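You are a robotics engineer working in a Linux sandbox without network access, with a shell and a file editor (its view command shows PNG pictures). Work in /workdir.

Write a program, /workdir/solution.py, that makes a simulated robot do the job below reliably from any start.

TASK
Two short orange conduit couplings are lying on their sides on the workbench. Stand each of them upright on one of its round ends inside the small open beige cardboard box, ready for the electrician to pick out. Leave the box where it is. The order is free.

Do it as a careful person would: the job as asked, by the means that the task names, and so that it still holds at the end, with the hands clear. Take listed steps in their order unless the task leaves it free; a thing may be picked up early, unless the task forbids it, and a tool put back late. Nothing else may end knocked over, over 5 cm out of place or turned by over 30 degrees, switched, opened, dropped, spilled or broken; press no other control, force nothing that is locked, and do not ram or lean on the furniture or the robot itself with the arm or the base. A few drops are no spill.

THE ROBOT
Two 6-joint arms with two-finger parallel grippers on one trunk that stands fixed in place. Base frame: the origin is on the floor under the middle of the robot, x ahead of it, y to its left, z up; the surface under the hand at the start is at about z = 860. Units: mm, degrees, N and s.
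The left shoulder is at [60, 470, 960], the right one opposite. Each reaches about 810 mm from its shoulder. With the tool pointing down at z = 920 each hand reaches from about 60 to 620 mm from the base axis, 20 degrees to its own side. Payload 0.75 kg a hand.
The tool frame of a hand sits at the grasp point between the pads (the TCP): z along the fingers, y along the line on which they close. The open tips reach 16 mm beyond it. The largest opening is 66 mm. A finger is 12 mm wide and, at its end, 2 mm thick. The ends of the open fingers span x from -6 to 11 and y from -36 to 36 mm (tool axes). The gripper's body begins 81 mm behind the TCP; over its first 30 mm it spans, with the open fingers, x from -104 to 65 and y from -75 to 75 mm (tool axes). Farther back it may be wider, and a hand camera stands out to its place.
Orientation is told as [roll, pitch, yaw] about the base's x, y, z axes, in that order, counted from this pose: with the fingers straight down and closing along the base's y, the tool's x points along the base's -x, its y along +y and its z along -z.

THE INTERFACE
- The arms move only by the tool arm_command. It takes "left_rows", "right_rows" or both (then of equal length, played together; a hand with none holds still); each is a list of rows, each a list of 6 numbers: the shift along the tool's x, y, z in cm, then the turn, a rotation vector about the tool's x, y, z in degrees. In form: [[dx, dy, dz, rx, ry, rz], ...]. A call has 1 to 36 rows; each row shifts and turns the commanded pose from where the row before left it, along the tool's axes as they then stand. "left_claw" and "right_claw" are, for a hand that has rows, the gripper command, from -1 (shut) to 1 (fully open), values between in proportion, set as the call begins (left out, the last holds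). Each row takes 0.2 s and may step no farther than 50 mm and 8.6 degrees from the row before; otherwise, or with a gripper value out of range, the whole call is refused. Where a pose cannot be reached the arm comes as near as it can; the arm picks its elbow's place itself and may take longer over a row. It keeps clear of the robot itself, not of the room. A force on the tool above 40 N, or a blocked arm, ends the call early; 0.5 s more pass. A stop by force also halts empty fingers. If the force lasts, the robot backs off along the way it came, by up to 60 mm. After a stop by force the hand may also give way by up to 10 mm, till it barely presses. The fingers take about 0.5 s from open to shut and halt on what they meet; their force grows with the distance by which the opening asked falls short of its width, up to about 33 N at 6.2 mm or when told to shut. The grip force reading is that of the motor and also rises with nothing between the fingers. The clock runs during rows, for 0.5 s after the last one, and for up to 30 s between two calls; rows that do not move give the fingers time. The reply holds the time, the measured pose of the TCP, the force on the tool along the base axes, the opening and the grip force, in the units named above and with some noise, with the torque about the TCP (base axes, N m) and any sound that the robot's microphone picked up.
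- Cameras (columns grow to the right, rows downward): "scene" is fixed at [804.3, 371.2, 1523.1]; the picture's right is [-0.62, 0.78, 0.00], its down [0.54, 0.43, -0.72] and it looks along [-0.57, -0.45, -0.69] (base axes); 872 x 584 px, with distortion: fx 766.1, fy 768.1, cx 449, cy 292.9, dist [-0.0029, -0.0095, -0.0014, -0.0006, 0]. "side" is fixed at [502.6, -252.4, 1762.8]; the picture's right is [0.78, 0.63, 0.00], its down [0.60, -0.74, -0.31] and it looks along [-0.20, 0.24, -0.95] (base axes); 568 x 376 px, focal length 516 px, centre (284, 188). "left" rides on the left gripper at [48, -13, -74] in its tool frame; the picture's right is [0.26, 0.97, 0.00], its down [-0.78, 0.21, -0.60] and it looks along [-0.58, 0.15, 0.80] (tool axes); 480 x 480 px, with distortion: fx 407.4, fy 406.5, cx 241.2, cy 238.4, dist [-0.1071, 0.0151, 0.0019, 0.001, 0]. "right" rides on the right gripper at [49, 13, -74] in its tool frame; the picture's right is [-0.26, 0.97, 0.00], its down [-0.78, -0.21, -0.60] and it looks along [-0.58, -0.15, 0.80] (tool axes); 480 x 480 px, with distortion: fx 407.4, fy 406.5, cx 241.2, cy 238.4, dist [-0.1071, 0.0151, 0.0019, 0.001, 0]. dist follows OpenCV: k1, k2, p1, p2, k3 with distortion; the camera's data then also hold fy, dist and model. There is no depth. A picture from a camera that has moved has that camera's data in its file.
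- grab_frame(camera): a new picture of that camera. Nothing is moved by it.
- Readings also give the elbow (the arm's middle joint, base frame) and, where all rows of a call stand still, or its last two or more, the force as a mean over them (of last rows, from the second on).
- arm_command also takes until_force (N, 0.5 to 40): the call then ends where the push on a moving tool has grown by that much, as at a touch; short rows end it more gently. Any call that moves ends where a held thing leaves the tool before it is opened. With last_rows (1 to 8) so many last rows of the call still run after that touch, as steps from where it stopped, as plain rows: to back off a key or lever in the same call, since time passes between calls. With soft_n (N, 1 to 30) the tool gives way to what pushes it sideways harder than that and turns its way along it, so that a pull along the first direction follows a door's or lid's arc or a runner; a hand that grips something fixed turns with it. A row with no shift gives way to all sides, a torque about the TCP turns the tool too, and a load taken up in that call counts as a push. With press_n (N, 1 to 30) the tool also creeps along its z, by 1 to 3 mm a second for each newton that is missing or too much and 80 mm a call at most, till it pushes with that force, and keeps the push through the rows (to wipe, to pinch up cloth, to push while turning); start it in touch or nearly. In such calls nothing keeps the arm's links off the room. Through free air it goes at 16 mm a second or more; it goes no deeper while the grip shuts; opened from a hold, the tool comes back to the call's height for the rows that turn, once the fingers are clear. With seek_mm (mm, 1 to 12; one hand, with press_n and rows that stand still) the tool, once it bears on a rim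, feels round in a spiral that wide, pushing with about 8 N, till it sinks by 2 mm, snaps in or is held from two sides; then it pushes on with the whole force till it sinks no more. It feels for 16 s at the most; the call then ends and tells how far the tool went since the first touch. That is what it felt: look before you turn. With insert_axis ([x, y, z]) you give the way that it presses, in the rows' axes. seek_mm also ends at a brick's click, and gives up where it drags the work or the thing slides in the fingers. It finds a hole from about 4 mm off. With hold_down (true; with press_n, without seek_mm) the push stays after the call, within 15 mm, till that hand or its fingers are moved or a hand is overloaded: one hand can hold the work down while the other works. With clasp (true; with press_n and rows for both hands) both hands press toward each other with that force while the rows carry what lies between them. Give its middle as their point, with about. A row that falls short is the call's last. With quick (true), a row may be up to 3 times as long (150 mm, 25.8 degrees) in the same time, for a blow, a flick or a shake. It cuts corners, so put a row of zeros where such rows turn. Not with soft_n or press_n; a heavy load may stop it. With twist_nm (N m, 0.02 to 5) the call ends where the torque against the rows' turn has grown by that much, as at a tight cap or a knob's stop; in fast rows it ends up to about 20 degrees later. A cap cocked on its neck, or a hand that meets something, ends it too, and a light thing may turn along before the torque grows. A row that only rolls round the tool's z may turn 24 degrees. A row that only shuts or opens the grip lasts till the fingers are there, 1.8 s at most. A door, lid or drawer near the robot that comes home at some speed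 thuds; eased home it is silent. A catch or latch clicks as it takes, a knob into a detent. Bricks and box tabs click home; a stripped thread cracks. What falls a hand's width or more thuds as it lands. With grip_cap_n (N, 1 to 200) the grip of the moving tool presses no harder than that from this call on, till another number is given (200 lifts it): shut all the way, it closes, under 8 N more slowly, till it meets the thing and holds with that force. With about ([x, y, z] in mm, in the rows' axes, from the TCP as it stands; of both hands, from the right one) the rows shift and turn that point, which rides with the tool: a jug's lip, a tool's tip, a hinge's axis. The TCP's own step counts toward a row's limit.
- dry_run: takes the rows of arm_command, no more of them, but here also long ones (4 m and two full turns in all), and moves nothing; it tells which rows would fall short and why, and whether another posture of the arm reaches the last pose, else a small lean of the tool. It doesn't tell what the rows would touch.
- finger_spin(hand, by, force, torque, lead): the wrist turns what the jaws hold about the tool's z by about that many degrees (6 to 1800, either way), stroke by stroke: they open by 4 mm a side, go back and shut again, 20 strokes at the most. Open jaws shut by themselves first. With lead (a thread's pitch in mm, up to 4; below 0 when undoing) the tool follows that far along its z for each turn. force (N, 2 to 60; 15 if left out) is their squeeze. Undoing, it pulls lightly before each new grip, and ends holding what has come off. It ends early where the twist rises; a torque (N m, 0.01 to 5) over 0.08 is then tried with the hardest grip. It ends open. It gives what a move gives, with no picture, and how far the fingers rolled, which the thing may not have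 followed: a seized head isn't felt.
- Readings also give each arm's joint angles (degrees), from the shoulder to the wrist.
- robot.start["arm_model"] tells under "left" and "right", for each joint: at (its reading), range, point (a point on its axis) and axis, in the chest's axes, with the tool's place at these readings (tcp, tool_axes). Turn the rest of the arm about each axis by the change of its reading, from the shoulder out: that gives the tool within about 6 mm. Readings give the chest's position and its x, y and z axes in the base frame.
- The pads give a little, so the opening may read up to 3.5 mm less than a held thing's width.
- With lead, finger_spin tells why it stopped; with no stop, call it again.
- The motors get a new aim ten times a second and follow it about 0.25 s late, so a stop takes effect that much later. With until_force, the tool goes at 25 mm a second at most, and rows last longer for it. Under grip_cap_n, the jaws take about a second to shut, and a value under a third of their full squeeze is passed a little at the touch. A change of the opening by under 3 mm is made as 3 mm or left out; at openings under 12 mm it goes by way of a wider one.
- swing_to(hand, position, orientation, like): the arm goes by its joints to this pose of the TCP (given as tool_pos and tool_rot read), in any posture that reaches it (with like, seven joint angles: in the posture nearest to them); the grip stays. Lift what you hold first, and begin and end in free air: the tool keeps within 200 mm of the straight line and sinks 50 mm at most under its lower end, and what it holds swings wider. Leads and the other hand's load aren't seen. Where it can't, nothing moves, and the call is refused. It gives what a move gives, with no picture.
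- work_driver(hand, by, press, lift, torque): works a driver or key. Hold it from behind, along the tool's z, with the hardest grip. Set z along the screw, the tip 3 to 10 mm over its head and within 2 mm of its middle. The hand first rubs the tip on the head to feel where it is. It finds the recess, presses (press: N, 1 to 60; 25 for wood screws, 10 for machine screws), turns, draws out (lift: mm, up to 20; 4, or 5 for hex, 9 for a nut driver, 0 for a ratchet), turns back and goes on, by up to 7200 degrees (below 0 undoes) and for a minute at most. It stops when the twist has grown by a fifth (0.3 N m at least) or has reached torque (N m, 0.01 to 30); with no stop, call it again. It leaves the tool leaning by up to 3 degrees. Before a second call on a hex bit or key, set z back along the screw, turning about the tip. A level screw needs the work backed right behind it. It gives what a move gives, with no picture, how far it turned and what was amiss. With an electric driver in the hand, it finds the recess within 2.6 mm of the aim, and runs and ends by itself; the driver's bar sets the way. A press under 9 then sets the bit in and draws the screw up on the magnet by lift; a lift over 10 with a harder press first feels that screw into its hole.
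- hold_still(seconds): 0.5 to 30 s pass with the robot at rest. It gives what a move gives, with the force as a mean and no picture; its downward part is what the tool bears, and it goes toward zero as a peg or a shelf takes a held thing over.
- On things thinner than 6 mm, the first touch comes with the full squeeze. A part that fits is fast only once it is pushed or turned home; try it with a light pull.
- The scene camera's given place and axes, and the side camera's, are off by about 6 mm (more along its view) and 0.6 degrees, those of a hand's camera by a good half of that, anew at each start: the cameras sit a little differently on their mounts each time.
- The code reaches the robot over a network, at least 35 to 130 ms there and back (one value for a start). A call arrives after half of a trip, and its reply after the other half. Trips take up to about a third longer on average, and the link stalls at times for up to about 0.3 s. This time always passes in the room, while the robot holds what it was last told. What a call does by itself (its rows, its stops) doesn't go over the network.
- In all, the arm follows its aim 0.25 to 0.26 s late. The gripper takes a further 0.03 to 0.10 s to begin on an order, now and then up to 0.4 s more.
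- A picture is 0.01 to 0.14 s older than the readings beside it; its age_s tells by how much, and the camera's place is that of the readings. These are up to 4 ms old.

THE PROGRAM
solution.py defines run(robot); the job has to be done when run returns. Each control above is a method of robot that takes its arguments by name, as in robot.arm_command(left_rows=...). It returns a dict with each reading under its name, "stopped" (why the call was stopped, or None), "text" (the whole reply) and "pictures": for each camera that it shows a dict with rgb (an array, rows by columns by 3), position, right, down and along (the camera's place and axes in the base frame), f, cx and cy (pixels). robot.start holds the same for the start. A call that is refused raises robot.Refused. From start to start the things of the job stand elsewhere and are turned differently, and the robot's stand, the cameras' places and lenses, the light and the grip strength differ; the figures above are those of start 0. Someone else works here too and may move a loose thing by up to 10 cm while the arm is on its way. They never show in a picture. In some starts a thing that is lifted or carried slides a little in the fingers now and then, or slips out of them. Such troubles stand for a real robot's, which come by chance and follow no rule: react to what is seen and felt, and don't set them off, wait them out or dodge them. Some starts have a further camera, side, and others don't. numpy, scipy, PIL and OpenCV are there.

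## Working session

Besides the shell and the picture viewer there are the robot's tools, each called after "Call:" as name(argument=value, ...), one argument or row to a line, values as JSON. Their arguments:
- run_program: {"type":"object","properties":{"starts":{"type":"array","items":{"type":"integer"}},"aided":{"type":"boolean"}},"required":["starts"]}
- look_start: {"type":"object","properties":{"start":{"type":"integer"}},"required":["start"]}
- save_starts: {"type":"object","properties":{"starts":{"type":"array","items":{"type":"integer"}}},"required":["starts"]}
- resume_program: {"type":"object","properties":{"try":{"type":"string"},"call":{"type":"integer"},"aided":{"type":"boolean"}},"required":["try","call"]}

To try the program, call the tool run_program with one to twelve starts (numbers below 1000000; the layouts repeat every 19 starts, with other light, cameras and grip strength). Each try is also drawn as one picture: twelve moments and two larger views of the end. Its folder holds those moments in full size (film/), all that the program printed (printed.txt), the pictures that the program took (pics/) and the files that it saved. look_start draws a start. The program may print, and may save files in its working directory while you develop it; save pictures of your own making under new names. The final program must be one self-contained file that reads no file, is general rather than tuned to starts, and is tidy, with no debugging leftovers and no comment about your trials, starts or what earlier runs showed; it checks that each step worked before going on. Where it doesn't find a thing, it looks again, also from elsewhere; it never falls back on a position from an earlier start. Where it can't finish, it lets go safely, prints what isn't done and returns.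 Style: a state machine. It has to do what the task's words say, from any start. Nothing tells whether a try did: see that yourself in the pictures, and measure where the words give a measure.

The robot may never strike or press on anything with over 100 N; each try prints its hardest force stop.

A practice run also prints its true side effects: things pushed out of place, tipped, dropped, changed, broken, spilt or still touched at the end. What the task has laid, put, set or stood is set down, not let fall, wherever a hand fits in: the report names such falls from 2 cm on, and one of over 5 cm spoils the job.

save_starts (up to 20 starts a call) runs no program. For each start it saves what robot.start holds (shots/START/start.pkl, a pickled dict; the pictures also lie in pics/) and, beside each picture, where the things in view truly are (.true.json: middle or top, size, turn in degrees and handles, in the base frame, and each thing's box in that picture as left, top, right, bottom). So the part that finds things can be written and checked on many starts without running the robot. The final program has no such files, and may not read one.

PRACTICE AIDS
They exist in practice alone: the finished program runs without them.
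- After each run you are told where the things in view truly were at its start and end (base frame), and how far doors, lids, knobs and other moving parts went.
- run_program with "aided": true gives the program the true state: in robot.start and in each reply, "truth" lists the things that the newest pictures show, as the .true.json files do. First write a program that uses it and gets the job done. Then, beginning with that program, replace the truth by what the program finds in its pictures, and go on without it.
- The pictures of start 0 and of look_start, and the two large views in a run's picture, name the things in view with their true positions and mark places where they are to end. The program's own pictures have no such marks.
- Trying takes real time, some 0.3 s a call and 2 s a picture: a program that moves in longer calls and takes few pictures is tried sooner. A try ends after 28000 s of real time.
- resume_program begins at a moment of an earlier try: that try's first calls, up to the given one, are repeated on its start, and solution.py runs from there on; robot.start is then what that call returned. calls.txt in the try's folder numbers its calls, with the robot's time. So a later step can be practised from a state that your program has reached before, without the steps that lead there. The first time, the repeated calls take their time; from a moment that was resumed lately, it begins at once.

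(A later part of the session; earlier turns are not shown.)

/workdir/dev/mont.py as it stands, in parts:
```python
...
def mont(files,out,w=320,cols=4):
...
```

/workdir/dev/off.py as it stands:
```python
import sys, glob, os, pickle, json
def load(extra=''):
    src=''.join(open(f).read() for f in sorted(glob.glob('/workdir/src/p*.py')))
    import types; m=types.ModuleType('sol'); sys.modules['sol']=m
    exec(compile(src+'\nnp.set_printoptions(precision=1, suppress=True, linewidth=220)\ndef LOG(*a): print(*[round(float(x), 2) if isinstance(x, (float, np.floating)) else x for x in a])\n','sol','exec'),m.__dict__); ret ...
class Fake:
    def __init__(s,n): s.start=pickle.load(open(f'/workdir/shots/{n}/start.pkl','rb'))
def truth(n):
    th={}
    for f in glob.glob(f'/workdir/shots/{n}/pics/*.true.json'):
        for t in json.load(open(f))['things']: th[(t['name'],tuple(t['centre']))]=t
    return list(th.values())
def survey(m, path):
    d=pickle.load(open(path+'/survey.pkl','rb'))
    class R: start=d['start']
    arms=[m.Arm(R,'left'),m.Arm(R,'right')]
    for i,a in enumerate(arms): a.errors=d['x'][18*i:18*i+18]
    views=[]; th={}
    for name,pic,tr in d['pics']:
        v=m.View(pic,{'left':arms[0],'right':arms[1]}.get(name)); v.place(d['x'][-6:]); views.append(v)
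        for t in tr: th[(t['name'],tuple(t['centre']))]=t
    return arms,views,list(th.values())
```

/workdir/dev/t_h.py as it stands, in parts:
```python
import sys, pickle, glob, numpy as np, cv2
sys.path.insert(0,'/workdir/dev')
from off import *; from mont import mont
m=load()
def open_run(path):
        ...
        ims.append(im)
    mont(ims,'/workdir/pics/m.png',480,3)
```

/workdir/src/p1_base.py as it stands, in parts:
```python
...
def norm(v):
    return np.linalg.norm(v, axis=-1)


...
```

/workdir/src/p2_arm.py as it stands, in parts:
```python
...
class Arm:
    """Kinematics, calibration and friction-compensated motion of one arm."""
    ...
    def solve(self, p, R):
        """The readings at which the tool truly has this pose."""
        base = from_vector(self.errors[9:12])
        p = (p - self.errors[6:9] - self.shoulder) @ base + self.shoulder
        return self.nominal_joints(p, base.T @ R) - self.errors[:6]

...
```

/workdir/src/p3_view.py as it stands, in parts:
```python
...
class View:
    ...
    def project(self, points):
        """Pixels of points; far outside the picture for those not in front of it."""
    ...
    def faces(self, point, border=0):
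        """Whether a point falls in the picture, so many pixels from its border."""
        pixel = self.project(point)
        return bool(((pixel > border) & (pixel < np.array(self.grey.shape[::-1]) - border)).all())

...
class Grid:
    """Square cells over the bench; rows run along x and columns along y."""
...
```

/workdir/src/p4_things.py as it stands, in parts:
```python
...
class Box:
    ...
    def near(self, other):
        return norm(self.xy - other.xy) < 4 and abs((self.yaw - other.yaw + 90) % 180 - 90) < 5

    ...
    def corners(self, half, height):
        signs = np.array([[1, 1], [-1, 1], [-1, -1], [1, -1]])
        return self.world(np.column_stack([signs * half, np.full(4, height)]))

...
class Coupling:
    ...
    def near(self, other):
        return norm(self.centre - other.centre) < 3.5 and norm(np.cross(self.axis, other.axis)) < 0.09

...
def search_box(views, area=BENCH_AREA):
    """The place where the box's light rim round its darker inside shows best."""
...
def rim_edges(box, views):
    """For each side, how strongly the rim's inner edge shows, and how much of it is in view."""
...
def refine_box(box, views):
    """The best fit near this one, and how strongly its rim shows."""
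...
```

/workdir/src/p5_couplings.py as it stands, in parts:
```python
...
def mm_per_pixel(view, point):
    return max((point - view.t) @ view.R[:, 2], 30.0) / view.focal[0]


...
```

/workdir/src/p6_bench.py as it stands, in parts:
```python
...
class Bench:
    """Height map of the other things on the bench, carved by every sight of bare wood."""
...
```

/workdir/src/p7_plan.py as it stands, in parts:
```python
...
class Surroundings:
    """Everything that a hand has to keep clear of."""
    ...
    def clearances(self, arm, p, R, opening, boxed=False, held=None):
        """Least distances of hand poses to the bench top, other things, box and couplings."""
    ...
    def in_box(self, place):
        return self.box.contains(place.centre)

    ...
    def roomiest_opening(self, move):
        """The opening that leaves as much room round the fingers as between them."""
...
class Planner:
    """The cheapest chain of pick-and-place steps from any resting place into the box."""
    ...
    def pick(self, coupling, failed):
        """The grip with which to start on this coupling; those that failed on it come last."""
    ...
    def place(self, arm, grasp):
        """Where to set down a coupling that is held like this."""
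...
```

```bash
cd /workdir; for s in 0 1 2 3 4 6 7 8 9 11 12 13; do echo "== $s"; grep "SETBACK\|STOP\|REFUSED\|SOUND\|blocked\|  pick\|  place\|END real\|settled" runs/010_start$s/log.txt | cut -c1-150 | awk '!/things were moved/ || c++<2'; done
```

```text
== 0
[92#43]   pick left -78 lie[468. 179.] tilt 12 op 46 cl [ 5 16 64 99] c 3.9 q [ 38.  40.  64.  -5.  85. 133.]
[122#55]   place left -78 lie[432. 100.] tilt 12 op 46 cl [ 5 71 27 99] c 3.0 q [48. 36. 71. -9. 71. 81.]
[146#72]   pick right 46 lie[431. 100.] tilt 44 op 46 cl [ 4 13 45 99] c 2.8 q [  63.   46.   63.  -34.   37. -122.]
[180#88]   place right 46 box[ 15. -15.] tilt 46 op 34 cl [28 42  0 99] c 1.8 q [ 55.  48.  55. -39.  52.  70.]
[193#96]    settled [-0.7  0.1 -0.2]
[212#109]   pick right 90 lie[ 421. -238.] tilt 0 op 42 cl [ 6  6 99 99] c 4.8 q [30. 21. 96.  5. 62. 40.]
[233#123]   place right 90 lie[ 396. -176.] tilt 0 op 46 cl [ 5 30 97 99] c 2.9 q [39. 23. 93.  5. 63. 98.]
[252#137]   pick left -41 lie[ 396. -176.] tilt 49 op 46 cl [ 4 19 48 99] c 2.8 q [62. 51. 57. -4. 24.  7.]
[280#150]   place left -41 stand[396. -80.] tilt 41 op 46 cl [27 44 38 96] c 1.8 q [  61.   37.   75.  -17.   30. -153.]
[306#168]   pick right 20 stand[396. -78.] tilt 20 op 46 cl [28 37 64 99] c 1.6 q [49. 22. 91.  2. 46.  6.]
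[337#183]   place right 20 box[-15.  -0.] tilt 20 op 36 cl [31 23  2 10] c 0.7 q [ 41.  48.  45.  16.  69. -35.]
[366#201] END real 669.9
== 1
[91#40]   pick right -51 lie[473. -95.] tilt 39 op 46 cl [ 4 16 63 99] c 3.3 q [ 29.  39.  75.  41.  65. -94.]
[123#54]   place right -51 stand[504. -68.] tilt 51 op 46 cl [15 13 34 99] c 2.2 q [31. 35. 86. 62. 42. 89.]
[151#73]   pick right 12 stand[504. -70.] tilt 12 op 46 cl [29 29 26 99] c 1.7 q [42. 46. 48. -0. 75. -7.]
[172#86]   place right 12 box[-22.   0.] tilt 12 op 37 cl [33 33  3 99] c 0.8 q [52. 45. 49. -0. 75. -7.]
[198#104]   pick left -46 lie[630. 120.] tilt 44 op 46 cl [ 4 28 68 99] c 2.7 q [32. 41. 74. -4. 22.  7.]
[226#118]   place left -46 stand[552.  76.] tilt 46 op 46 cl [25 27 37 91] c 1.7 q [ 32.  35.  81.  45.  28. 119.]
[254#139]   pick left 20 stand[552.  77.] tilt 20 op 46 cl [28 78 30 81] c 1.4 q [39. 47. 47.  2. 65. -2.]
[270#148] STOP left stopped in row 2 (left hand): the force on the tool passed its limit at 40 N (the readings are from after the stop); the commanded
[272#150] SETBACK a coupling could not be gripped
[284#158]   pick left -20 stand[551.  76.] tilt 20 op 46 cl [28 71 35 90] c 1.5 q [ 36.  48.  47.  10.  67. 154.]
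[301#170]   place left -20 box[15. -0.] tilt 20 op 33 cl [33 57  1 17] c 0.5 q [ 42.  45.  50.  20.  77. 109.]
[328#189] END real 593.7
== 2
[91#40]   pick left END lie[661. 160.] tilt 40 op 65 cl [ 4 35 55 99] c 3.9 q [ 25.  47.  59.  15.  38. -24.]
[103#43] SETBACK things were moved
[129#52]   pick left END lie[661. 160.] tilt 40 op 65 cl [ 4 35 55 99] c 3.9 q [ 25.  47.  60.  14.  37. -23.]
[147#62]   place left END lie[564. 160.] tilt 10 op 65 cl [ 5 78 10 99] c 2.9 q [33. 49. 47. -7. 78. 36.]
[159#71] SETBACK things were moved
[159#72]   place left END lie[420.  16.] tilt 10 op 65 cl [ 5 87 11 99] c 2.9 q [ 49.  45.  55.   5.  75. 139.]
[172#80]   place left END lie[420.  16.] tilt 10 op 65 cl [ 5 87 11 99] c 2.9 q [ 49.  45.  55.   5.  75. 139.]
[185#88]   place left END lie[420.  16.] tilt 10 op 65 cl [ 5 87 11 99] c 2.9 q [ 49.  45.  55.   5.  75. 139.]
[198#96]   place left END lie[420.  16.] tilt 10 op 65 cl [ 5 87 11 99] c 2.9 q [ 49.  45.  55.   5.  75. 139.]
[211#104]   place left END lie[420.  16.] tilt 10 op 65 cl [ 5 87 11 99] c 2.9 q [ 49.  45.  55.   5.  75. 139.]
[224#112]   place left END lie[420.  16.] tilt 10 op 65 cl [ 5 87 11 99] c 2.9 q [ 49.  45.  55.   5.  75. 139.]
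[238#120]   place left END lie[420.  16.] tilt 10 op 65 cl [ 5 87 11 99] c 2.9 q [ 49.  45.  55.   5.  75. 139.]
[250#128]   place left END lie[420.  16.] tilt 10 op 65 cl [ 5 87 11 99] c 2.9 q [ 49.  45.  55.   5.  75. 139.]
[262#136]   place left END lie[420.  16.] tilt 10 op 65 cl [ 5 87 11 99] c 2.9 q [ 49.  45.  55.   5.  75. 139.]
[275#144]   place left END lie[420.  16.] tilt 10 op 65 cl [ 5 87 11 99] c 2.9 q [ 49.  45.  55.   5.  75. 139.]
[288#152]   place left END lie[420.  16.] tilt 10 op 65 cl [ 5 87 11 99] c 2.9 q [ 49.  45.  55.   5.  75. 139.]
[301#160]   place left END lie[420.  16.] tilt 10 op 65 cl [ 5 87 11 99] c 2.9 q [ 49.  45.  55.   5.  75. 139.]
[314#168]   place left END lie[420.  16.] tilt 10 op 65 cl [ 5 87 11 99] c 2.9 q [ 49.  45.  55.   5.  75. 139.]
[327#176]   place left END lie[420.  16.] tilt 10 op 65 cl [ 5 87 11 99] c 2.9 q [ 49.  45.  55.   5.  75. 139.]
[362#193] END real 878.41
== 3
[82#37]   pick left 46 lie[494. 168.] tilt 44 op 46 cl [ 4 13 99 99] c 2.8 q [ 20.  27. 100.  58.  42.  81.]
[113#50]   place left 46 box[-15. -15.] tilt 46 op 33 cl [29 49  1 99] c 1.7 q [ 53.  43.  65. -45.  42.  69.]
[144#70]   pick right -46 lie[ 321. -171.] tilt 44 op 46 cl [ 4 27 93 99] c 2.7 q [  37.   43.   70.   22.  104. -156.]
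[171#83]   place right -46 stand[432.   4.] tilt 46 op 46 cl [24 27 26 68] c 1.7 q [ 66.  48.  58. -47.  68. -91.]
[186#95]   pick left 26 stand[428.   5.] tilt 26 op 46 cl [28 81 15 53] c 1.4 q [52. 34. 73. -0. 44.  1.]
[215#109]   place left 26 box[15.  0.] tilt 26 op 34 cl [31 85  1 10] c 0.5 q [ 38.  45.  52.  19.  62. -48.]
[240#124] END real 441.51
== 4
[83#39]   pick right -51 lie[463.   7.] tilt 39 op 46 cl [ 4 11 20 91] c 3.2 q [51. 35. 82. -4. 22.  2.]
[92#40] STOP right stopped in row 3 (right hand): the force on the tool passed its limit at 40 N (the readings are from after the stop); the commanded
[93#41] SETBACK an arm was stopped on its way
[95#43] STOP right stopped in row 3 (right hand): the force on the tool passed its limit at 40 N (the readings are from after the stop); the commanded
[99#47]   pick right -51 lie[463.   7.] tilt 39 op 46 cl [ 4 12 19 91] c 3.1 q [51. 35. 82. -5. 22.  3.]
[121#59]   place right -51 stand[312. -56.] tilt 51 op 46 cl [14 12 15 99] c 2.0 q [ 77.  47.  63. -46.  96. -57.]
[144#75]   pick left 12 stand[311. -55.] tilt 12 op 46 cl [29 99 16 99] c 1.3 q [64. 42. 56.  1. 69.  4.]
[177#91]   place left 12 box[-22.   0.] tilt 12 op 36 cl [31 99  2 99] c 0.4 q [55. 31. 76.  3. 60. -6.]
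[198#107]   pick left 56 lie[573.  43.] tilt 34 op 46 cl [ 4  6 93 99] c 3.7 q [ 34.  49.  55.  23.  48. 141.]
[217#119]   place left 56 stand[420.  64.] tilt 56 op 46 cl [20 22 19 47] c 1.3 q [  30.   50.   59.   55.   88. -110.]
[247#140]   pick left 0 stand[422.  64.] tilt 0 op 46 cl [30 99 21 49] c 1.0 q [48. 42. 54.  1. 82. 87.]
[273#154]   place left 0 box[15.  0.] tilt 0 op 36 cl [31 99  3 18] c 0.1 q [55. 32. 73.  1. 74. -5.]
[282#162]    settled [-0.5 -0.2 -0.8]
[299#172] END real 553.61
== 6
[94#40]   pick left -36 lie[ 316. -123.] tilt 54 op 46 cl [ 4 10 24 99] c 2.5 q [ 79.  42.  78. -71.  38.  93.]
[118#51]   place left -36 box[-15.  -8.] tilt 36 op 34 cl [33 63  1 99] c 0.9 q [ 70.  47.  53. -36.  96. -65.]
[143#67]   pick left END lie[674.  90.] tilt 50 op 65 cl [ 4  8 99 99] c 4.8 q [ 36.  55.  50. -27.  29.  30.]
[162#78]   place left END lie[456.  76.] tilt 0 op 65 cl [ 5 65 45 62] c 2.9 q [46. 48. 49. -3. 84. 45.]
[183#95]   pick right -41 lie[458.  76.] tilt 49 op 46 cl [ 4 18 31 53] c 2.7 q [ 44.  49.  61.  49.  43. -73.]
[209#107]   place right -41 stand[444.  28.] tilt 41 op 46 cl [25 42 18 36] c 1.6 q [ 50.  35.  78.  20.  27. 151.]
[233#124]   pick left 12 stand[445.  31.] tilt 12 op 46 cl [29 99 26 40] c 1.3 q [ 48.  44.  53.   1.  72. -19.]
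[254#134]    settled [-0.6  0.7 -1.7]
[262#140]   place left 12 box[23.  0.] tilt 12 op 34 cl [28 98  1 10] c 0.7 q [  58.   38.   63.    3.   90. -149.]
[287#155] END real 525.06
== 7
[86#38]   pick left 46 lie[608. 230.] tilt 44 op 46 cl [ 4 13 11 99] c 2.6 q [13. 33. 88. 56. 35. 99.]
[109#50]   place left 46 box[-15. -15.] tilt 46 op 32 cl [29 49  1 99] c 1.4 q [  17.   33.   84.   52.   67. -107.]
[135#66]   pick left 56 lie[375. -54.] tilt 34 op 46 cl [ 4 39 89 99] c 2.5 q [ 53.  36.  78.  30.  39. 131.]
[159#79]   place left 56 stand[396. 136.] tilt 56 op 46 cl [20 23 49 70] c 1.5 q [ 63.  46.  66. -44.  99. 126.]
[186#99]   pick left 0 stand[395. 133.] tilt 0 op 46 cl [30 99 44 58] c 1.2 q [45. 27. 81.  2. 71. 42.]
[203#111]   place left 0 box[15.  0.] tilt 0 op 38 cl [33 99  3  9] c 0.3 q [30. 39. 60.  2. 80. 38.]
[232#130] END real 414.2
== 8
[79#39]   pick right -78 lie[ 403. -321.] tilt 12 op 46 cl [ 5 10 65 99] c 3.9 q [ 28.   6. 120. -12.  44.  35.]
[101#49]   place right -78 lie[408. -80.] tilt 12 op 46 cl [ 6 28 15 84] c 2.9 q [ 46.  32.  79.   6.  61. -51.]
[121#66]   pick left -46 lie[408. -80.] tilt 44 op 46 cl [ 4 28 54 77] c 2.7 q [ 49.  44.  68.  42.  40. -64.]
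[157#86]   place left -46 stand[408. -80.] tilt 46 op 46 cl [24 28 41 95] c 1.6 q [ 55.  38.  77.  27.  22. 147.]
[181#103]   pick right 0 stand[407. -80.] tilt 0 op 46 cl [30 47 38 99] c 1.3 q [49. 38. 64. -3. 78. 45.]
[208#114]   place right 0 box[15. -0.] tilt 0 op 38 cl [34 99  3 99] c 0.4 q [ 53.  17.  98.  -3.  65. -81.]
[230#129]   pick left END lie[551. -43.] tilt 50 op 65 cl [ 4 17 99 99] c 3.9 q [ 51.  52.  55. -31.  26.  43.]
[259#143]   place left END lie[372. -44.] tilt 20 op 65 cl [ 4 65 23 45] c 2.9 q [ 63.  44.  59. -14.  60.  41.]
[277#159]   pick left -41 lie[373. -42.] tilt 49 op 46 cl [ 4 19 79 99] c 2.7 q [ 43.  47.  65.  52.  65. -94.]
[295#169]   place left -41 stand[408. -80.] tilt 41 op 46 cl [27 44 29 57] c 1.5 q [  61.   39.   72.  -15.   28. -156.]
[316#186]   pick right 0 stand[408. -81.] tilt 0 op 46 cl [30 46 38 64] c 1.3 q [49. 38. 64. -3. 79. 45.]
[342#199]   place right 0 box[-22.   0.] tilt 0 op 38 cl [33 77  3 18] c 0.4 q [ 48.  15.  99.  -3.  65. -86.]
[347#202] SETBACK a coupling slid in the fingers
[347#203]   place right -2 box[-22.   0.] tilt 2 op 36 cl [29 81  2 12] c 0.4 q [ 49.  16.  99.  -6.  65. -83.]
[366#218] END real 686.94
== 9
[86#41]   pick right 46 lie[ 292. -124.] tilt 44 op 46 cl [ 4 13 25 99] c 2.6 q [ 70.  42.  72. -26. 101. -37.]
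[114#55]   place right 46 box[15. 15.] tilt 46 op 33 cl [29 48  0 99] c 1.5 q [ 55.  35.  80.  42.  28. -52.]
[143#75]   pick left -46 lie[553.  22.] tilt 44 op 46 cl [ 4 21 29 65] c 2.5 q [ 52.  48.  60. -43.  48.  68.]
[172#87]   place left -46 stand[468.  88.] tilt 46 op 46 cl [25 28 49 62] c 1.5 q [27. 47. 60. 46. 82. 75.]
[194#103]   pick left 0 stand[467.  88.] tilt 0 op 46 cl [30 92 53 68] c 1.3 q [  43.   46.   48.   -0.   87. -127.]
[216#115]   place left 0 box[-15.   0.] tilt 0 op 38 cl [33 99  3 10] c 0.3 q [  56.   30.   76.   -0.   76. -115.]
[241#131] END real 455.85
== 11
[80#37]   pick left -41 lie[483. 155.] tilt 49 op 46 cl [ 4 19 93 99] c 4.3 q [  20.   50.   59.   43.   89. -119.]
[112#51]   place left -41 box[-23. -15.] tilt 41 op 31 cl [30 35 -2 99] c 3.2 q [  52.   52.   47.  -31.   48. -140.]
[117#54] SETBACK a coupling slid in the fingers
[117#55]   place left -37 stand[432.   4.] tilt 37 op 46 cl [28 55 12 99] c 3.2 q [ 48.  31.  84.  20.  31. 139.]
[151#74]   pick right 36 stand[432.   3.] tilt 36 op 46 cl [28 64 29 99] c 2.9 q [52. 31. 82.  0. 30. -1.]
[178#86]   place right 36 box[  8. -15.] tilt 36 op 36 cl [32 27  3 99] c 2.0 q [46. 48. 50. -3. 45.  5.]
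[200#101]   pick right 56 lie[ 393. -197.] tilt 34 op 46 cl [ 4 32 99 99] c 3.5 q [  43.    6.  128.  -31.   14. -139.]
[226#116]   place right 56 stand[ 420. -104.] tilt 56 op 46 cl [21 22 59 99] c 2.3 q [ 63.  50.  59. -51.  96. 117.]
[235#120] SETBACK a coupling slid in the fingers
[235#121]   place right 50 stand[432.   4.] tilt 50 op 46 cl [21 33 30 82] c 2.3 q [ 66.  47.  62. -54.  66.  94.]
[258#140]   pick right 26 stand[434.   4.] tilt 26 op 46 cl [28 79 26 66] c 1.9 q [52. 36. 69.  0. 48. -1.]
[278#151]   place right 26 box[-8. 15.] tilt 26 op 42 cl [30 27 -1 13] c 1.9 q [47. 48. 48. -7. 59. 16.]
[303#166] END real 560.28
== 12
[102#50]   pick left -51 lie[595. 236.] tilt 39 op 46 cl [ 4 36 23 99] c 2.8 q [24. 27. 95. -3. 19.  5.]
[126#62]   place left -52 stand[516. 112.] tilt 52 op 46 cl [17 15 29 59] c 1.7 q [ 54.  49.  58. -51.  80. -79.]
[161#90]   pick left 12 stand[518. 110.] tilt 12 op 46 cl [29 99 44 76] c 1.3 q [38. 42. 56.  1. 71.  2.]
[184#101]   place left 12 box[-15.   0.] tilt 12 op 36 cl [32 99  2 99] c 0.4 q [ 39.  34.  69.  -3.  88. 154.]
[209#117]   pick left -41 lie[604.  51.] tilt 49 op 46 cl [ 4 19 43 71] c 2.8 q [ 25.  57.  45.  50.  58. -78.]
[231#130]   place left -41 stand[468.  88.] tilt 41 op 46 cl [27 44 36 54] c 1.6 q [ 57.  46.  58. -40.  82. -80.]
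[252#146]   pick left 0 stand[467.  85.] tilt 0 op 46 cl [30 99 31 43] c 1.3 q [  43.   46.   48.    2.   87. -153.]
[267#156]   place left 0 box[23.  0.] tilt 0 op 36 cl [31 99  3 18] c 0.4 q [ 34.  21.  90.   1.  69. -31.]
[302#177] END real 562.42
== 13
[96#49]   pick left -51 lie[489.  70.] tilt 39 op 45 cl [ 4 37  7 99] c 3.3 q [ 54.  37.  79. -43.  51.  82.]
[122#59]   place left -42 stand[480. 124.] tilt 42 op 46 cl [25 39 51 33] c 1.6 q [24. 50. 51. 42. 94. 71.]
[132#67]    settled [ 0.1  0.8 -2.1]
[154#85]   pick left 0 stand[482. 128.] tilt 0 op 46 cl [30 99 39 60] c 1.3 q [  39.   42.   56.    1.   84. -101.]
[177#97]   place left 0 box[-15.  -0.] tilt 0 op 38 cl [34 99  3 99] c 0.4 q [ 49.  26.  83.   1.  73. -41.]
[203#118]   pick left 56 lie[511. 227.] tilt 34 op 46 cl [ 4 39 99 99] c 2.7 q [15. 49. 54. 31. 96. 60.]
[226#132]   place left 56 stand[480. 136.] tilt 56 op 46 cl [18 21 48 77] c 1.7 q [  20.   48.   64.   56.   88. -113.]
[254#151]   pick left 0 stand[481. 138.] tilt 0 op 46 cl [30 99 39 69] c 1.3 q [  38.   40.   59.    1.   83. -102.]
[271#162]   place left 0 box[22.  0.] tilt 0 op 38 cl [34 99  4 18] c 0.4 q [ 45.  21.  91.   1.  70. -45.]
[274#165] SETBACK a coupling slid in the fingers
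[274#166]   place left -2 box[22.  0.] tilt 2 op 36 cl [29 99  2 13] c 0.4 q [ 46.  22.  90.  -1.  71. -43.]
[301#184] END real 546.64
```

```bash
cd /workdir && grep -A14 "#139\]   pick" runs/010_start1/log.txt | cut -c1-420; sed -n '140,150p' runs/010_start1/calls.txt | cut -c1-260; echo; grep -A8 "#39\]   pick" runs/010_start4/log.txt | cut -c1-420;  sed -n '38,44p' runs/010_start4/calls.txt | cut -c1-300; echo; grep -B6 -m3 "things were moved" runs/010_start2/log.txt | cut -c1-220
```

```text
[254#139]   pick left 20 stand[552.  77.] tilt 20 op 46 cl [28 78 30 81] c 1.4 q [39. 47. 47.  2. 65. -2.]
[254#139] STATE reach c[426, -6, 887] y34.0 t90 s[436, 14, 885] y59.0 t0 c[550, 73, 883] y-46.0 t90
[262#142]     box (B(438.6 18.5 59.3) 0.13) (B(769.4 4.2 92.2) 0.19)
[262#142]     gone? [[0.0, 0.0], [0.0, 0.0]]
[262#142]     gone? [[0.8500000238418579, 0.0], [0.6299999952316284, 0.07000000029802322]]
[264#143] STATE take c[426, -6, 887] y34.0 t90 s[436, 14, 885] y59.0 t0 c[550, 73, 883] y-46.0 t90
[264#143]    settle [-1.2  0.1  0.2] [-0.1 -0.2 -0.3]
[266#144]    settle [-1.6  0.4 -2.5] [ 0.1 -0.  -0.3]
[266#145]    settle [-1.7  1.7 -3.8] [ 0.5  0.6 -0.2]
[268#146]    settle [-1.2  1.2 -2.3] [ 0.7  0.8 -0.3]
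[268#147]    settle [-1.6  1.3 -4.4] [ 1.1  1.3 -0.3]
[270#148] STOP left stopped in row 2 (left hand): the force on the tool passed its limit at 40 N (the readings are from after the stop); the commanded pose is now the measured one [] [38.5 47.8 38.7  1.8 74.2 -2.4] 45.9
[272#150] SETBACK a coupling could not be gripped
[272#150] STATE locate c[426, -6, 887] y34.0 t90 s[436, 14, 885] y59.0 t0 c[550, 73, 883] y-46.0 t90
[284#158]     box (B(439.1 16.6 59.8) 0.84)
140 262.0 s arm_command
141 262.1 s grab_frame
142 262.2 s grab_frame
143 264.4 s arm_command
144 265.5 s arm_command
145 266.5 s arm_command
146 267.5 s arm_command
147 268.5 s arm_command
148 269.7 s arm_command
149 270.5 s swing_to
150 271.6 s arm_command

[83#39]   pick right -51 lie[463.   7.] tilt 39 op 46 cl [ 4 11 20 91] c 3.2 q [51. 35. 82. -4. 22.  2.]
[83#39] STATE reach c[468, 7, 873] y-130.0 t0 s[353, 48, 885] y-62.0 t0 c[578, 43, 873] y-65.0 t0
[92#40] STOP right stopped in row 3 (right hand): the force on the tool passed its limit at 40 N (the readings are from after the stop); the commanded pose is now the measured one [] [  41.2   45.7   37.8    1.1   54.9 -147.5] 66.0
[93#41] SETBACK an arm was stopped on its way
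[93#41] STATE locate c[468, 7, 873] y-130.0 t0 s[353, 48, 885] y-62.0 t0 c[578, 43, 873] y-65.0 t0
[95#43] STOP right stopped in row 3 (right hand): the force on the tool passed its limit at 40 N (the readings are from after the stop); the commanded pose is now the measured one [] [  42.6   43.7   41.6   -2.    54.3 -145.8] 66.0
[99#47]     box (B(348.1 47.8 117.8) 0.77)
[99#47]     seen [100 100   0] [0 0 0]
[99#47]     seen [100 100   0] [0 0 0]
38 83.1 s arm_command
39 83.2 s grab_frame
40 92.5 s arm_command
41 93.3 s swing_to
42 93.5 s grab_frame
43 95.1 s arm_command
44 95.9 s swing_to

[87#38]   observe 4 B(535.8 55.2 163.6) C(603.3 -215.7 873.0|0.72 0.70 0.00) C(661.0 159.7 873.0|0.63 0.77 0.00) 2
[87#38] STATE map_bench c[602, -209, 873] y45.0 t0 s[532, 61, 885] y164.0 t0 c[656, 166, 873] y51.0 t0
[91#40] STATE choose c[602, -209, 873] y45.0 t0 s[532, 61, 885] y164.0 t0 c[656, 166, 873] y51.0 t0
[91#40]   pick left END lie[661. 160.] tilt 40 op 65 cl [ 4 35 55 99] c 3.9 q [ 25.  47.  59.  15.  38. -24.]
[91#40] STATE reach c[602, -209, 873] y45.0 t0 s[532, 61, 885] y164.0 t0 c[656, 166, 873] y51.0 t0
[103#43]     box (B(535.1 54.1 163.6) 0.42) (B(535.1 53.9 163.9) 0.42)
[103#43] SETBACK things were moved
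--
[150#65]     box (B(535.4 54.0 163.6) 0.4) (B(535.3 53.8 163.4) 0.4)
[159#71]     box (B(534.6 53.9 163.8) 0.49) (B(534.6 53.9 163.9) 0.49)
[159#71]     seen [  0 100  56  58  75] [0 0 0 0 0]
[159#71]     mouth C(599.4 -215.7 882.5|0.00 0.00 1.00) 0.0 [0 8 6 7 3]
[159#71]   fit C(602.7 -215.4 873.0|0.72 0.69 0.00) 0.94 C(602.8 -215.6 872.7|0.72 0.70 0.01) 0.9
[159#71]   observe 5 B(534.6 53.9 163.9) C(602.7 -215.4 873.0|0.72 0.69 0.00) 1
[159#71] SETBACK things were moved
--
[165#75]     box (B(535.4 54.1 163.6) 0.39) (B(535.3 54.2 163.8) 0.39)
[172#79]     box (B(535.2 54.1 163.4) 0.49) (B(535.2 54.1 163.5) 0.49)
[172#79]     seen [  0 100  58  74] [0 0 0 0]
[172#79]     mouth C(598.5 -218.5 882.5|0.00 0.00 1.00) 0.0 [0 8 6 2]
[172#79]   fit C(603.0 -215.7 873.0|0.72 0.70 0.00) 0.95 C(603.1 -215.7 873.0|0.72 0.69 -0.01) 0.92
[172#79]   observe 4 B(535.2 54.1 163.5) C(603.0 -215.7 873.0|0.72 0.70 0.00) 1
[172#79] SETBACK things were moved
```

```bash
cd /workdir && python3 - <<'E'
import sys; sys.path.insert(0,'/workdir/dev')
from t_h import *
arms,view,meta,w=open_run('runs/010_start2')
print(arms['left'].crank, arms['left'].upper, arms['left'].fore, arms['left'].hand, arms['left'].low, arms['left'].high)
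ims=[]; box=m.Box(np.array([535.2,54.1]),163.6)
for x in meta:
    if 33<x['n']<=79 and len(ims)<15:
        v=view(x['n']); P=box.middle
        if not v.faces(P): continue
        c=v.project(P).astype(int); r=int(80/m.mm_per_pixel(v,P))
        M=np.array([[1,0,r-c[0]],[0,1,r-c[1]]],float)*(200/r)
        im=cv2.warpAffine(v.rgb[...,::-1].copy(),M,(400,400),flags=cv2.INTER_CUBIC)
        s,cn=m.rim_edges(box,[v]); cv2.putText(im,f"{x['n']} {x['camera']} {np.round(s*100).astype(int)}",(5,20),0,.6,(255,0,0),2)
        ims.append(im)
mont(ims,'/workdir/pics/m.png',320,5)
E
grep -h "    box" runs/010_start*/log.txt | sed 's/.*box //' | awk '{print $4}' | tr -d ')' | sort -n | awk '{a[int($1*10)]++} END{for(k=0;k<10;k++) print k/10, a[k]}'
```

```text
11.226390177502083 305.8323396895757 300.0010833313774 199.81864277389133 [-170.   -99.    25.2 -170.    10.  -170. ] [170.  65. 173. 170. 121. 170.]
0 
0.1 2
0.2 2
0.3 16
0.4 19
0.5 17
0.6 28
0.7 58
0.8 52
0.9 2
```

View /workdir/pics/m.png

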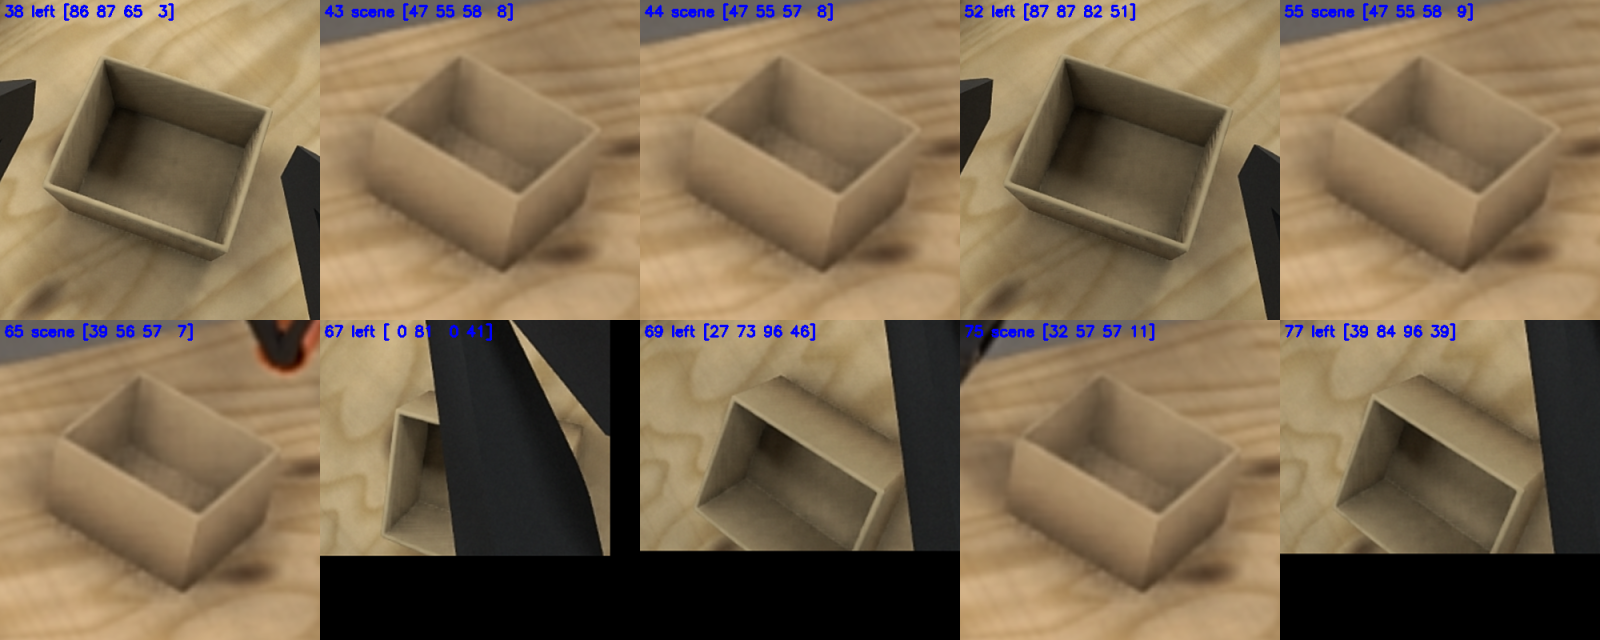

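```bash
cd /workdir && cat > dev/t_u.py <<'E'
import sys,re,time; sys.path.insert(0,'/workdir/dev')
from t_h import *
rng=np.random.default_rng(0)
for path in sorted(glob.glob('runs/010_start*')):
    arms,view,meta,w=open_run(path); box=m.Box(*w['box']); out=[]
    ns=[int(re.search(r'#(\d+)',l).group(1)) for l in open(path+'/log.txt') if 'STATE take' in l or 'STATE set_down' in l]
    for n in ns[:5]:
        vs=[view(x['n']) for x in meta if x['n']<=n][-2:] if 0 else [view(k) for k in [x['n'] for x in meta if x['n']<=n][-2:]]
        b,s=m.refine_box(box,vs); cnt=m.rim_edges(box,vs)[1]
        g,sg=m.refine_box(m.search_box(vs),vs)
        a=rng.uniform(0,7); d=m.Box(box.xy+rng.uniform(15,60)*np.array([np.cos(a),np.sin(a)]),box.yaw)
        sd=m.refine_box(d,vs)[1]
        for v in vs:
            P=v.project(np.vstack([box.corners(m.BOX_INNER+6,z) for z in (0,50)])); mk=np.zeros(v.grey.shape,np.uint8)
            if v.faces(box.middle,-100): cv2.fillConvexPoly(mk,cv2.convexHull(P.astype(np.int32)),1)
            v.wood=v.wood&(mk==0)
        sf=m.refine_box(m.search_box(vs),vs)[1]
        out.append('%2d%s g%2d%s d%2d f%2d c%2d'%(s*100,'' if b.near(box) else '!',sg*100,'' if g.near(box) else '!',sd*100,sf*100,200*cnt.min()))
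    print(path[5:],' | '.join(out),flush=True)
E
time python3 dev/t_u.py
```

```text
010_start0 73 g73 d33 f35 c100 | 73 g73 d 9 f35 c100 | 72 g72 d 6 f21 c100 | 56 g54 d12 f36 c60 | 76 g76 d 3 f31 c65
010_start1 60 g60 d30 f31 c160 | 78 g78 d30 f22 c100 | 86 g86 d12 f19 c50 | 86 g86 d 2 f16 c84 | 79 g78 d 3 f19 c31
010_start11 69 g69 d 7 f16 c100 | 72 g72 d 8 f19 c100 | 81 g81 d 2 f18 c98 | 58 g58 d 3 f18 c25 | 82 g82 d 4 f22 c83
010_start12 59 g59 d 6 f34 c47 | 25 g18! d 0 f18 c 0 | 45 g45 d 8 f14 c11 | 62 g61 d 3 f12 c16 | 50 g50 d16 f13 c38
010_start13 22 g30! d 0 f36 c 1 | 72 g72 d 7 f33 c60 | 53 g42! d 0 f42 c 0 | 73 g73 d19 f40 c88 | 72 g72 d 4 f31 c68
010_start2 42 g42 d 7 f22 c100
010_start3 63 g63 d 5 f14 c100 | 65 g64 d 5 f23 c42 | 62 g61 d19 f13 c70 | 60 g62 d23 f16 c99 | 64 g64 d 3 f19 c71
010_start4 82 g82 d12 f26 c82 | 73 g73 d13 f22 c93 | 79 g79 d 4 f19 c96 | 82 g82 d14 f19 c77 | 72 g72 d 3 f19 c24
010_start6 83 g83 d 7 f24 c100 | 88 g88 d 7 f26 c97 | 83 g85 d 1 f41 c55 | 82 g82 d35 f41 c58 | 89 g89 d-1 f29 c59
010_start7 60 g60 d12 f14 c100 | 62 g62 d11 f16 c45 | 71 g71 d 6 f14 c63 | 62 g62 d 1 f12 c100 | 71 g71 d11 f11 c85
010_start8 65 g65 d 7 f13 c90 | 65 g65 d 0 f13 c83 | 53 g53 d 4 f14 c100 | 68 g68 d11 f39 c100 | 67 g67 d-1 f29 c100
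010_start9 57 g57 d11 f20 c100 | 56 g56 d21 f19 c28 | 29 g23! d 7 f23 c 5 | 75 g75 d15 f22 c75 | 74 g73 d 0 f22 c50
real	1m4.633s
user	1m1.111s
sys	0m3.831s
```

```bash
cd /workdir && cat > dev/t_plan.py <<'E'
import sys,re,time; sys.path.insert(0,'/workdir/dev')
from t_h import *
def world(path):
    w=pickle.load(open(path+'/world.pkl','rb'))
    class R: start=w['start']
    arms=[m.Arm(R,n) for n in ('left','right')]
    for a,e in zip(arms,w['errors']): a.errors=e
    b=m.Bench.__new__(m.Bench); vars(b).update(w['bench']); b.field=b.field.astype(float); b.grid=m.Grid(m.Bench.STEP)
    return arms,b,m.Box(*w['box']),[m.Coupling(*c) for c in w['couplings']]
def short(mv,S):
    g=mv.grasp.axis; k='B' if S.in_box(mv.place) else 'S' if mv.place.upright else 'L'
    op=S.roomiest_opening(mv); cl=S.clearances(mv.arm,mv.p[None],mv.R[None],op,S.in_box(mv.place))[:,0]
    return k+('(%d/%d)'%(cl[2],min(cl[3],9)) if k=='B' else '') , mv.arm.name[0]+('E' if abs(g[1])>.7 else str(round(np.degrees(np.arctan2(-g[0],-g[2])))))
def chain(arms,bench,box,cs):
    out=[];tot=0
    cs=sorted(cs,key=lambda c:m.norm(c.centre[:2]-box.xy))
    for i in range(len(cs)):
        P=m.Planner(arms,m.Surroundings(bench,box,cs[:i]+cs[i+1:])); s=''
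        for k in range(5):
            mv=P.pick(cs[i],[])
            if k==0: tot+=mv.cost
            if not np.isfinite(mv.cost): s+=' INF'; break
            mv.arm.q=mv.arm.solve(mv.p,mv.R); pl=P.place(mv.arm,mv.grasp); cs[i]=pl.place
            a,b=short(pl,P.around); s+=f' {b}>{a}'
            if P.around.in_box(pl.place): break
        out.append(s)
    return '%.1f'%tot+' ;'.join(out)
if __name__=='__main__':
    for path in sys.argv[2:]:
        r=[]
        for low in sys.argv[1].split(','):
            arms,b,box,cs=world(path)
            for a in arms: a.low[2]=float(low)
            r.append(chain(arms,b,box,cs).ljust(62))
        print(path[-7:],'|'.join(r),flush=True)
E
time python3 dev/t_plan.py 25,38,43 runs/010_start* runs/009_start*
```

```text
_start0 8.8 l-78>L r46>B(0/9) ; r90>L l-41>S r-20>B(1/9)              |11.4 l78>L l46>B(0/9) ; r-46>S l26>B(0/7)                     |11.7 l78>L l46>B(0/9) ; r-46>S l31>B(0/7)                     
_start1 6.0 r-51>S r12>B(2/9) ; l-46>S l20>B(1/9)                     |6.8 r-51>S l36>B(2/9) ; l-46>S l12>B(2/8)                     |7.0 r-51>S l36>B(2/9) ; l-46>S l20>B(2/9)                     
start11 7.9 l-41>S r36>B(2/9) ; r56>S r26>B(1/8)                      |8.0 l46>B(-2/9) ; r56>S l31>B(1/9)                            |8.4 l46>B(-2/9) ; r56>S l31>B(1/9)                            
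start12 5.3 l-51>S l12>B(2/9) ; l-41>S l0>B(3/9)                      |5.6 l-51>S l12>B(2/9) ; l-41>S l12>B(2/9)                     |6.0 l-51>S l12>B(2/9) ; l-36>S l12>B(2/9)                     
start13 5.9 l-51>S l0>B(3/9) ; l56>S l0>B(3/9)                        |5.6 l-51>S l0>B(3/9) ; l56>S l0>B(3/9)                        |5.6 l-51>S l0>B(3/9) ; l-46>S l0>B(3/9)                       
_start2 7.1 lE>L l46>B(0/9) ; r-51>S l20>B(2/9)                       |7.6 lE>L l46>B(0/9) ; r-51>S l26>B(1/8)                       |7.9 lE>L l46>B(0/9) ; r-51>S l31>B(1/8)                       
_start3 5.6 l46>B(0/9) ; r-46>S l26>B(1/8)                            |5.8 l46>B(0/9) ; r-46>S l31>B(1/8)                            |5.9 l46>B(0/9) ; r-46>S l31>B(1/8)                            
_start4 7.0 r-51>S l12>B(2/9) ; l56>S l0>B(3/9)                       |7.0 r-51>S l12>B(2/9) ; l56>S l0>B(3/9)                       |7.2 r-51>S l20>B(2/9) ; l56>S l12>B(2/9)                      
_start6 7.4 l-36>B(2/9) ; lE>L r-41>S l0>B(3/8)                       |7.5 l-36>B(2/9) ; lE>L r-41>S l12>B(2/8)                      |7.6 l-36>B(2/9) ; lE>L r-41>S l12>B(2/8)                      
_start7 5.0 l46>B(0/9) ; l56>S l0>B(3/8)                              |5.0 l46>B(0/9) ; l56>S l0>B(3/6)                              |5.0 l46>B(0/9) ; l56>S l0>B(3/6)                              
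_start8 7.9 r-78>L l-46>S r0>B(3/9) ; lE>L l-41>S r0>B(3/9)           |7.9 r-78>L l-46>S r0>B(3/9) ; lE>L l-41>S r0>B(3/9)           |7.9 r-78>L l-46>S r0>B(3/9) ; lE>L l-41>S r0>B(3/9)           
_start9 5.0 r46>B(0/9) ; l-46>S l0>B(3/8)                             |5.0 r46>B(0/9) ; l-46>S l0>B(3/8)                             |5.0 r46>B(0/9) ; l-46>S l0>B(3/8)                             
start10 6.6 r-36>B(2/9) ; l90>L l56>S l0>B(3/6)                       |6.7 r-36>B(2/9) ; l90>L l51>S r0>B(3/8)                       |6.7 r-36>B(2/9) ; l90>L l51>S r0>B(3/8)                       
_start5 6.4 r90>L l-36>B(2/9) ; l51>S l0>B(3/6)                       |6.4 r90>L l-36>B(2/9) ; l51>S l12>B(2/8)                      |6.5 r90>L l-36>B(2/9) ; l-46>S l12>B(2/8)                     
real	3m25.578s
user	3m25.403s
sys	0m0.232s
```

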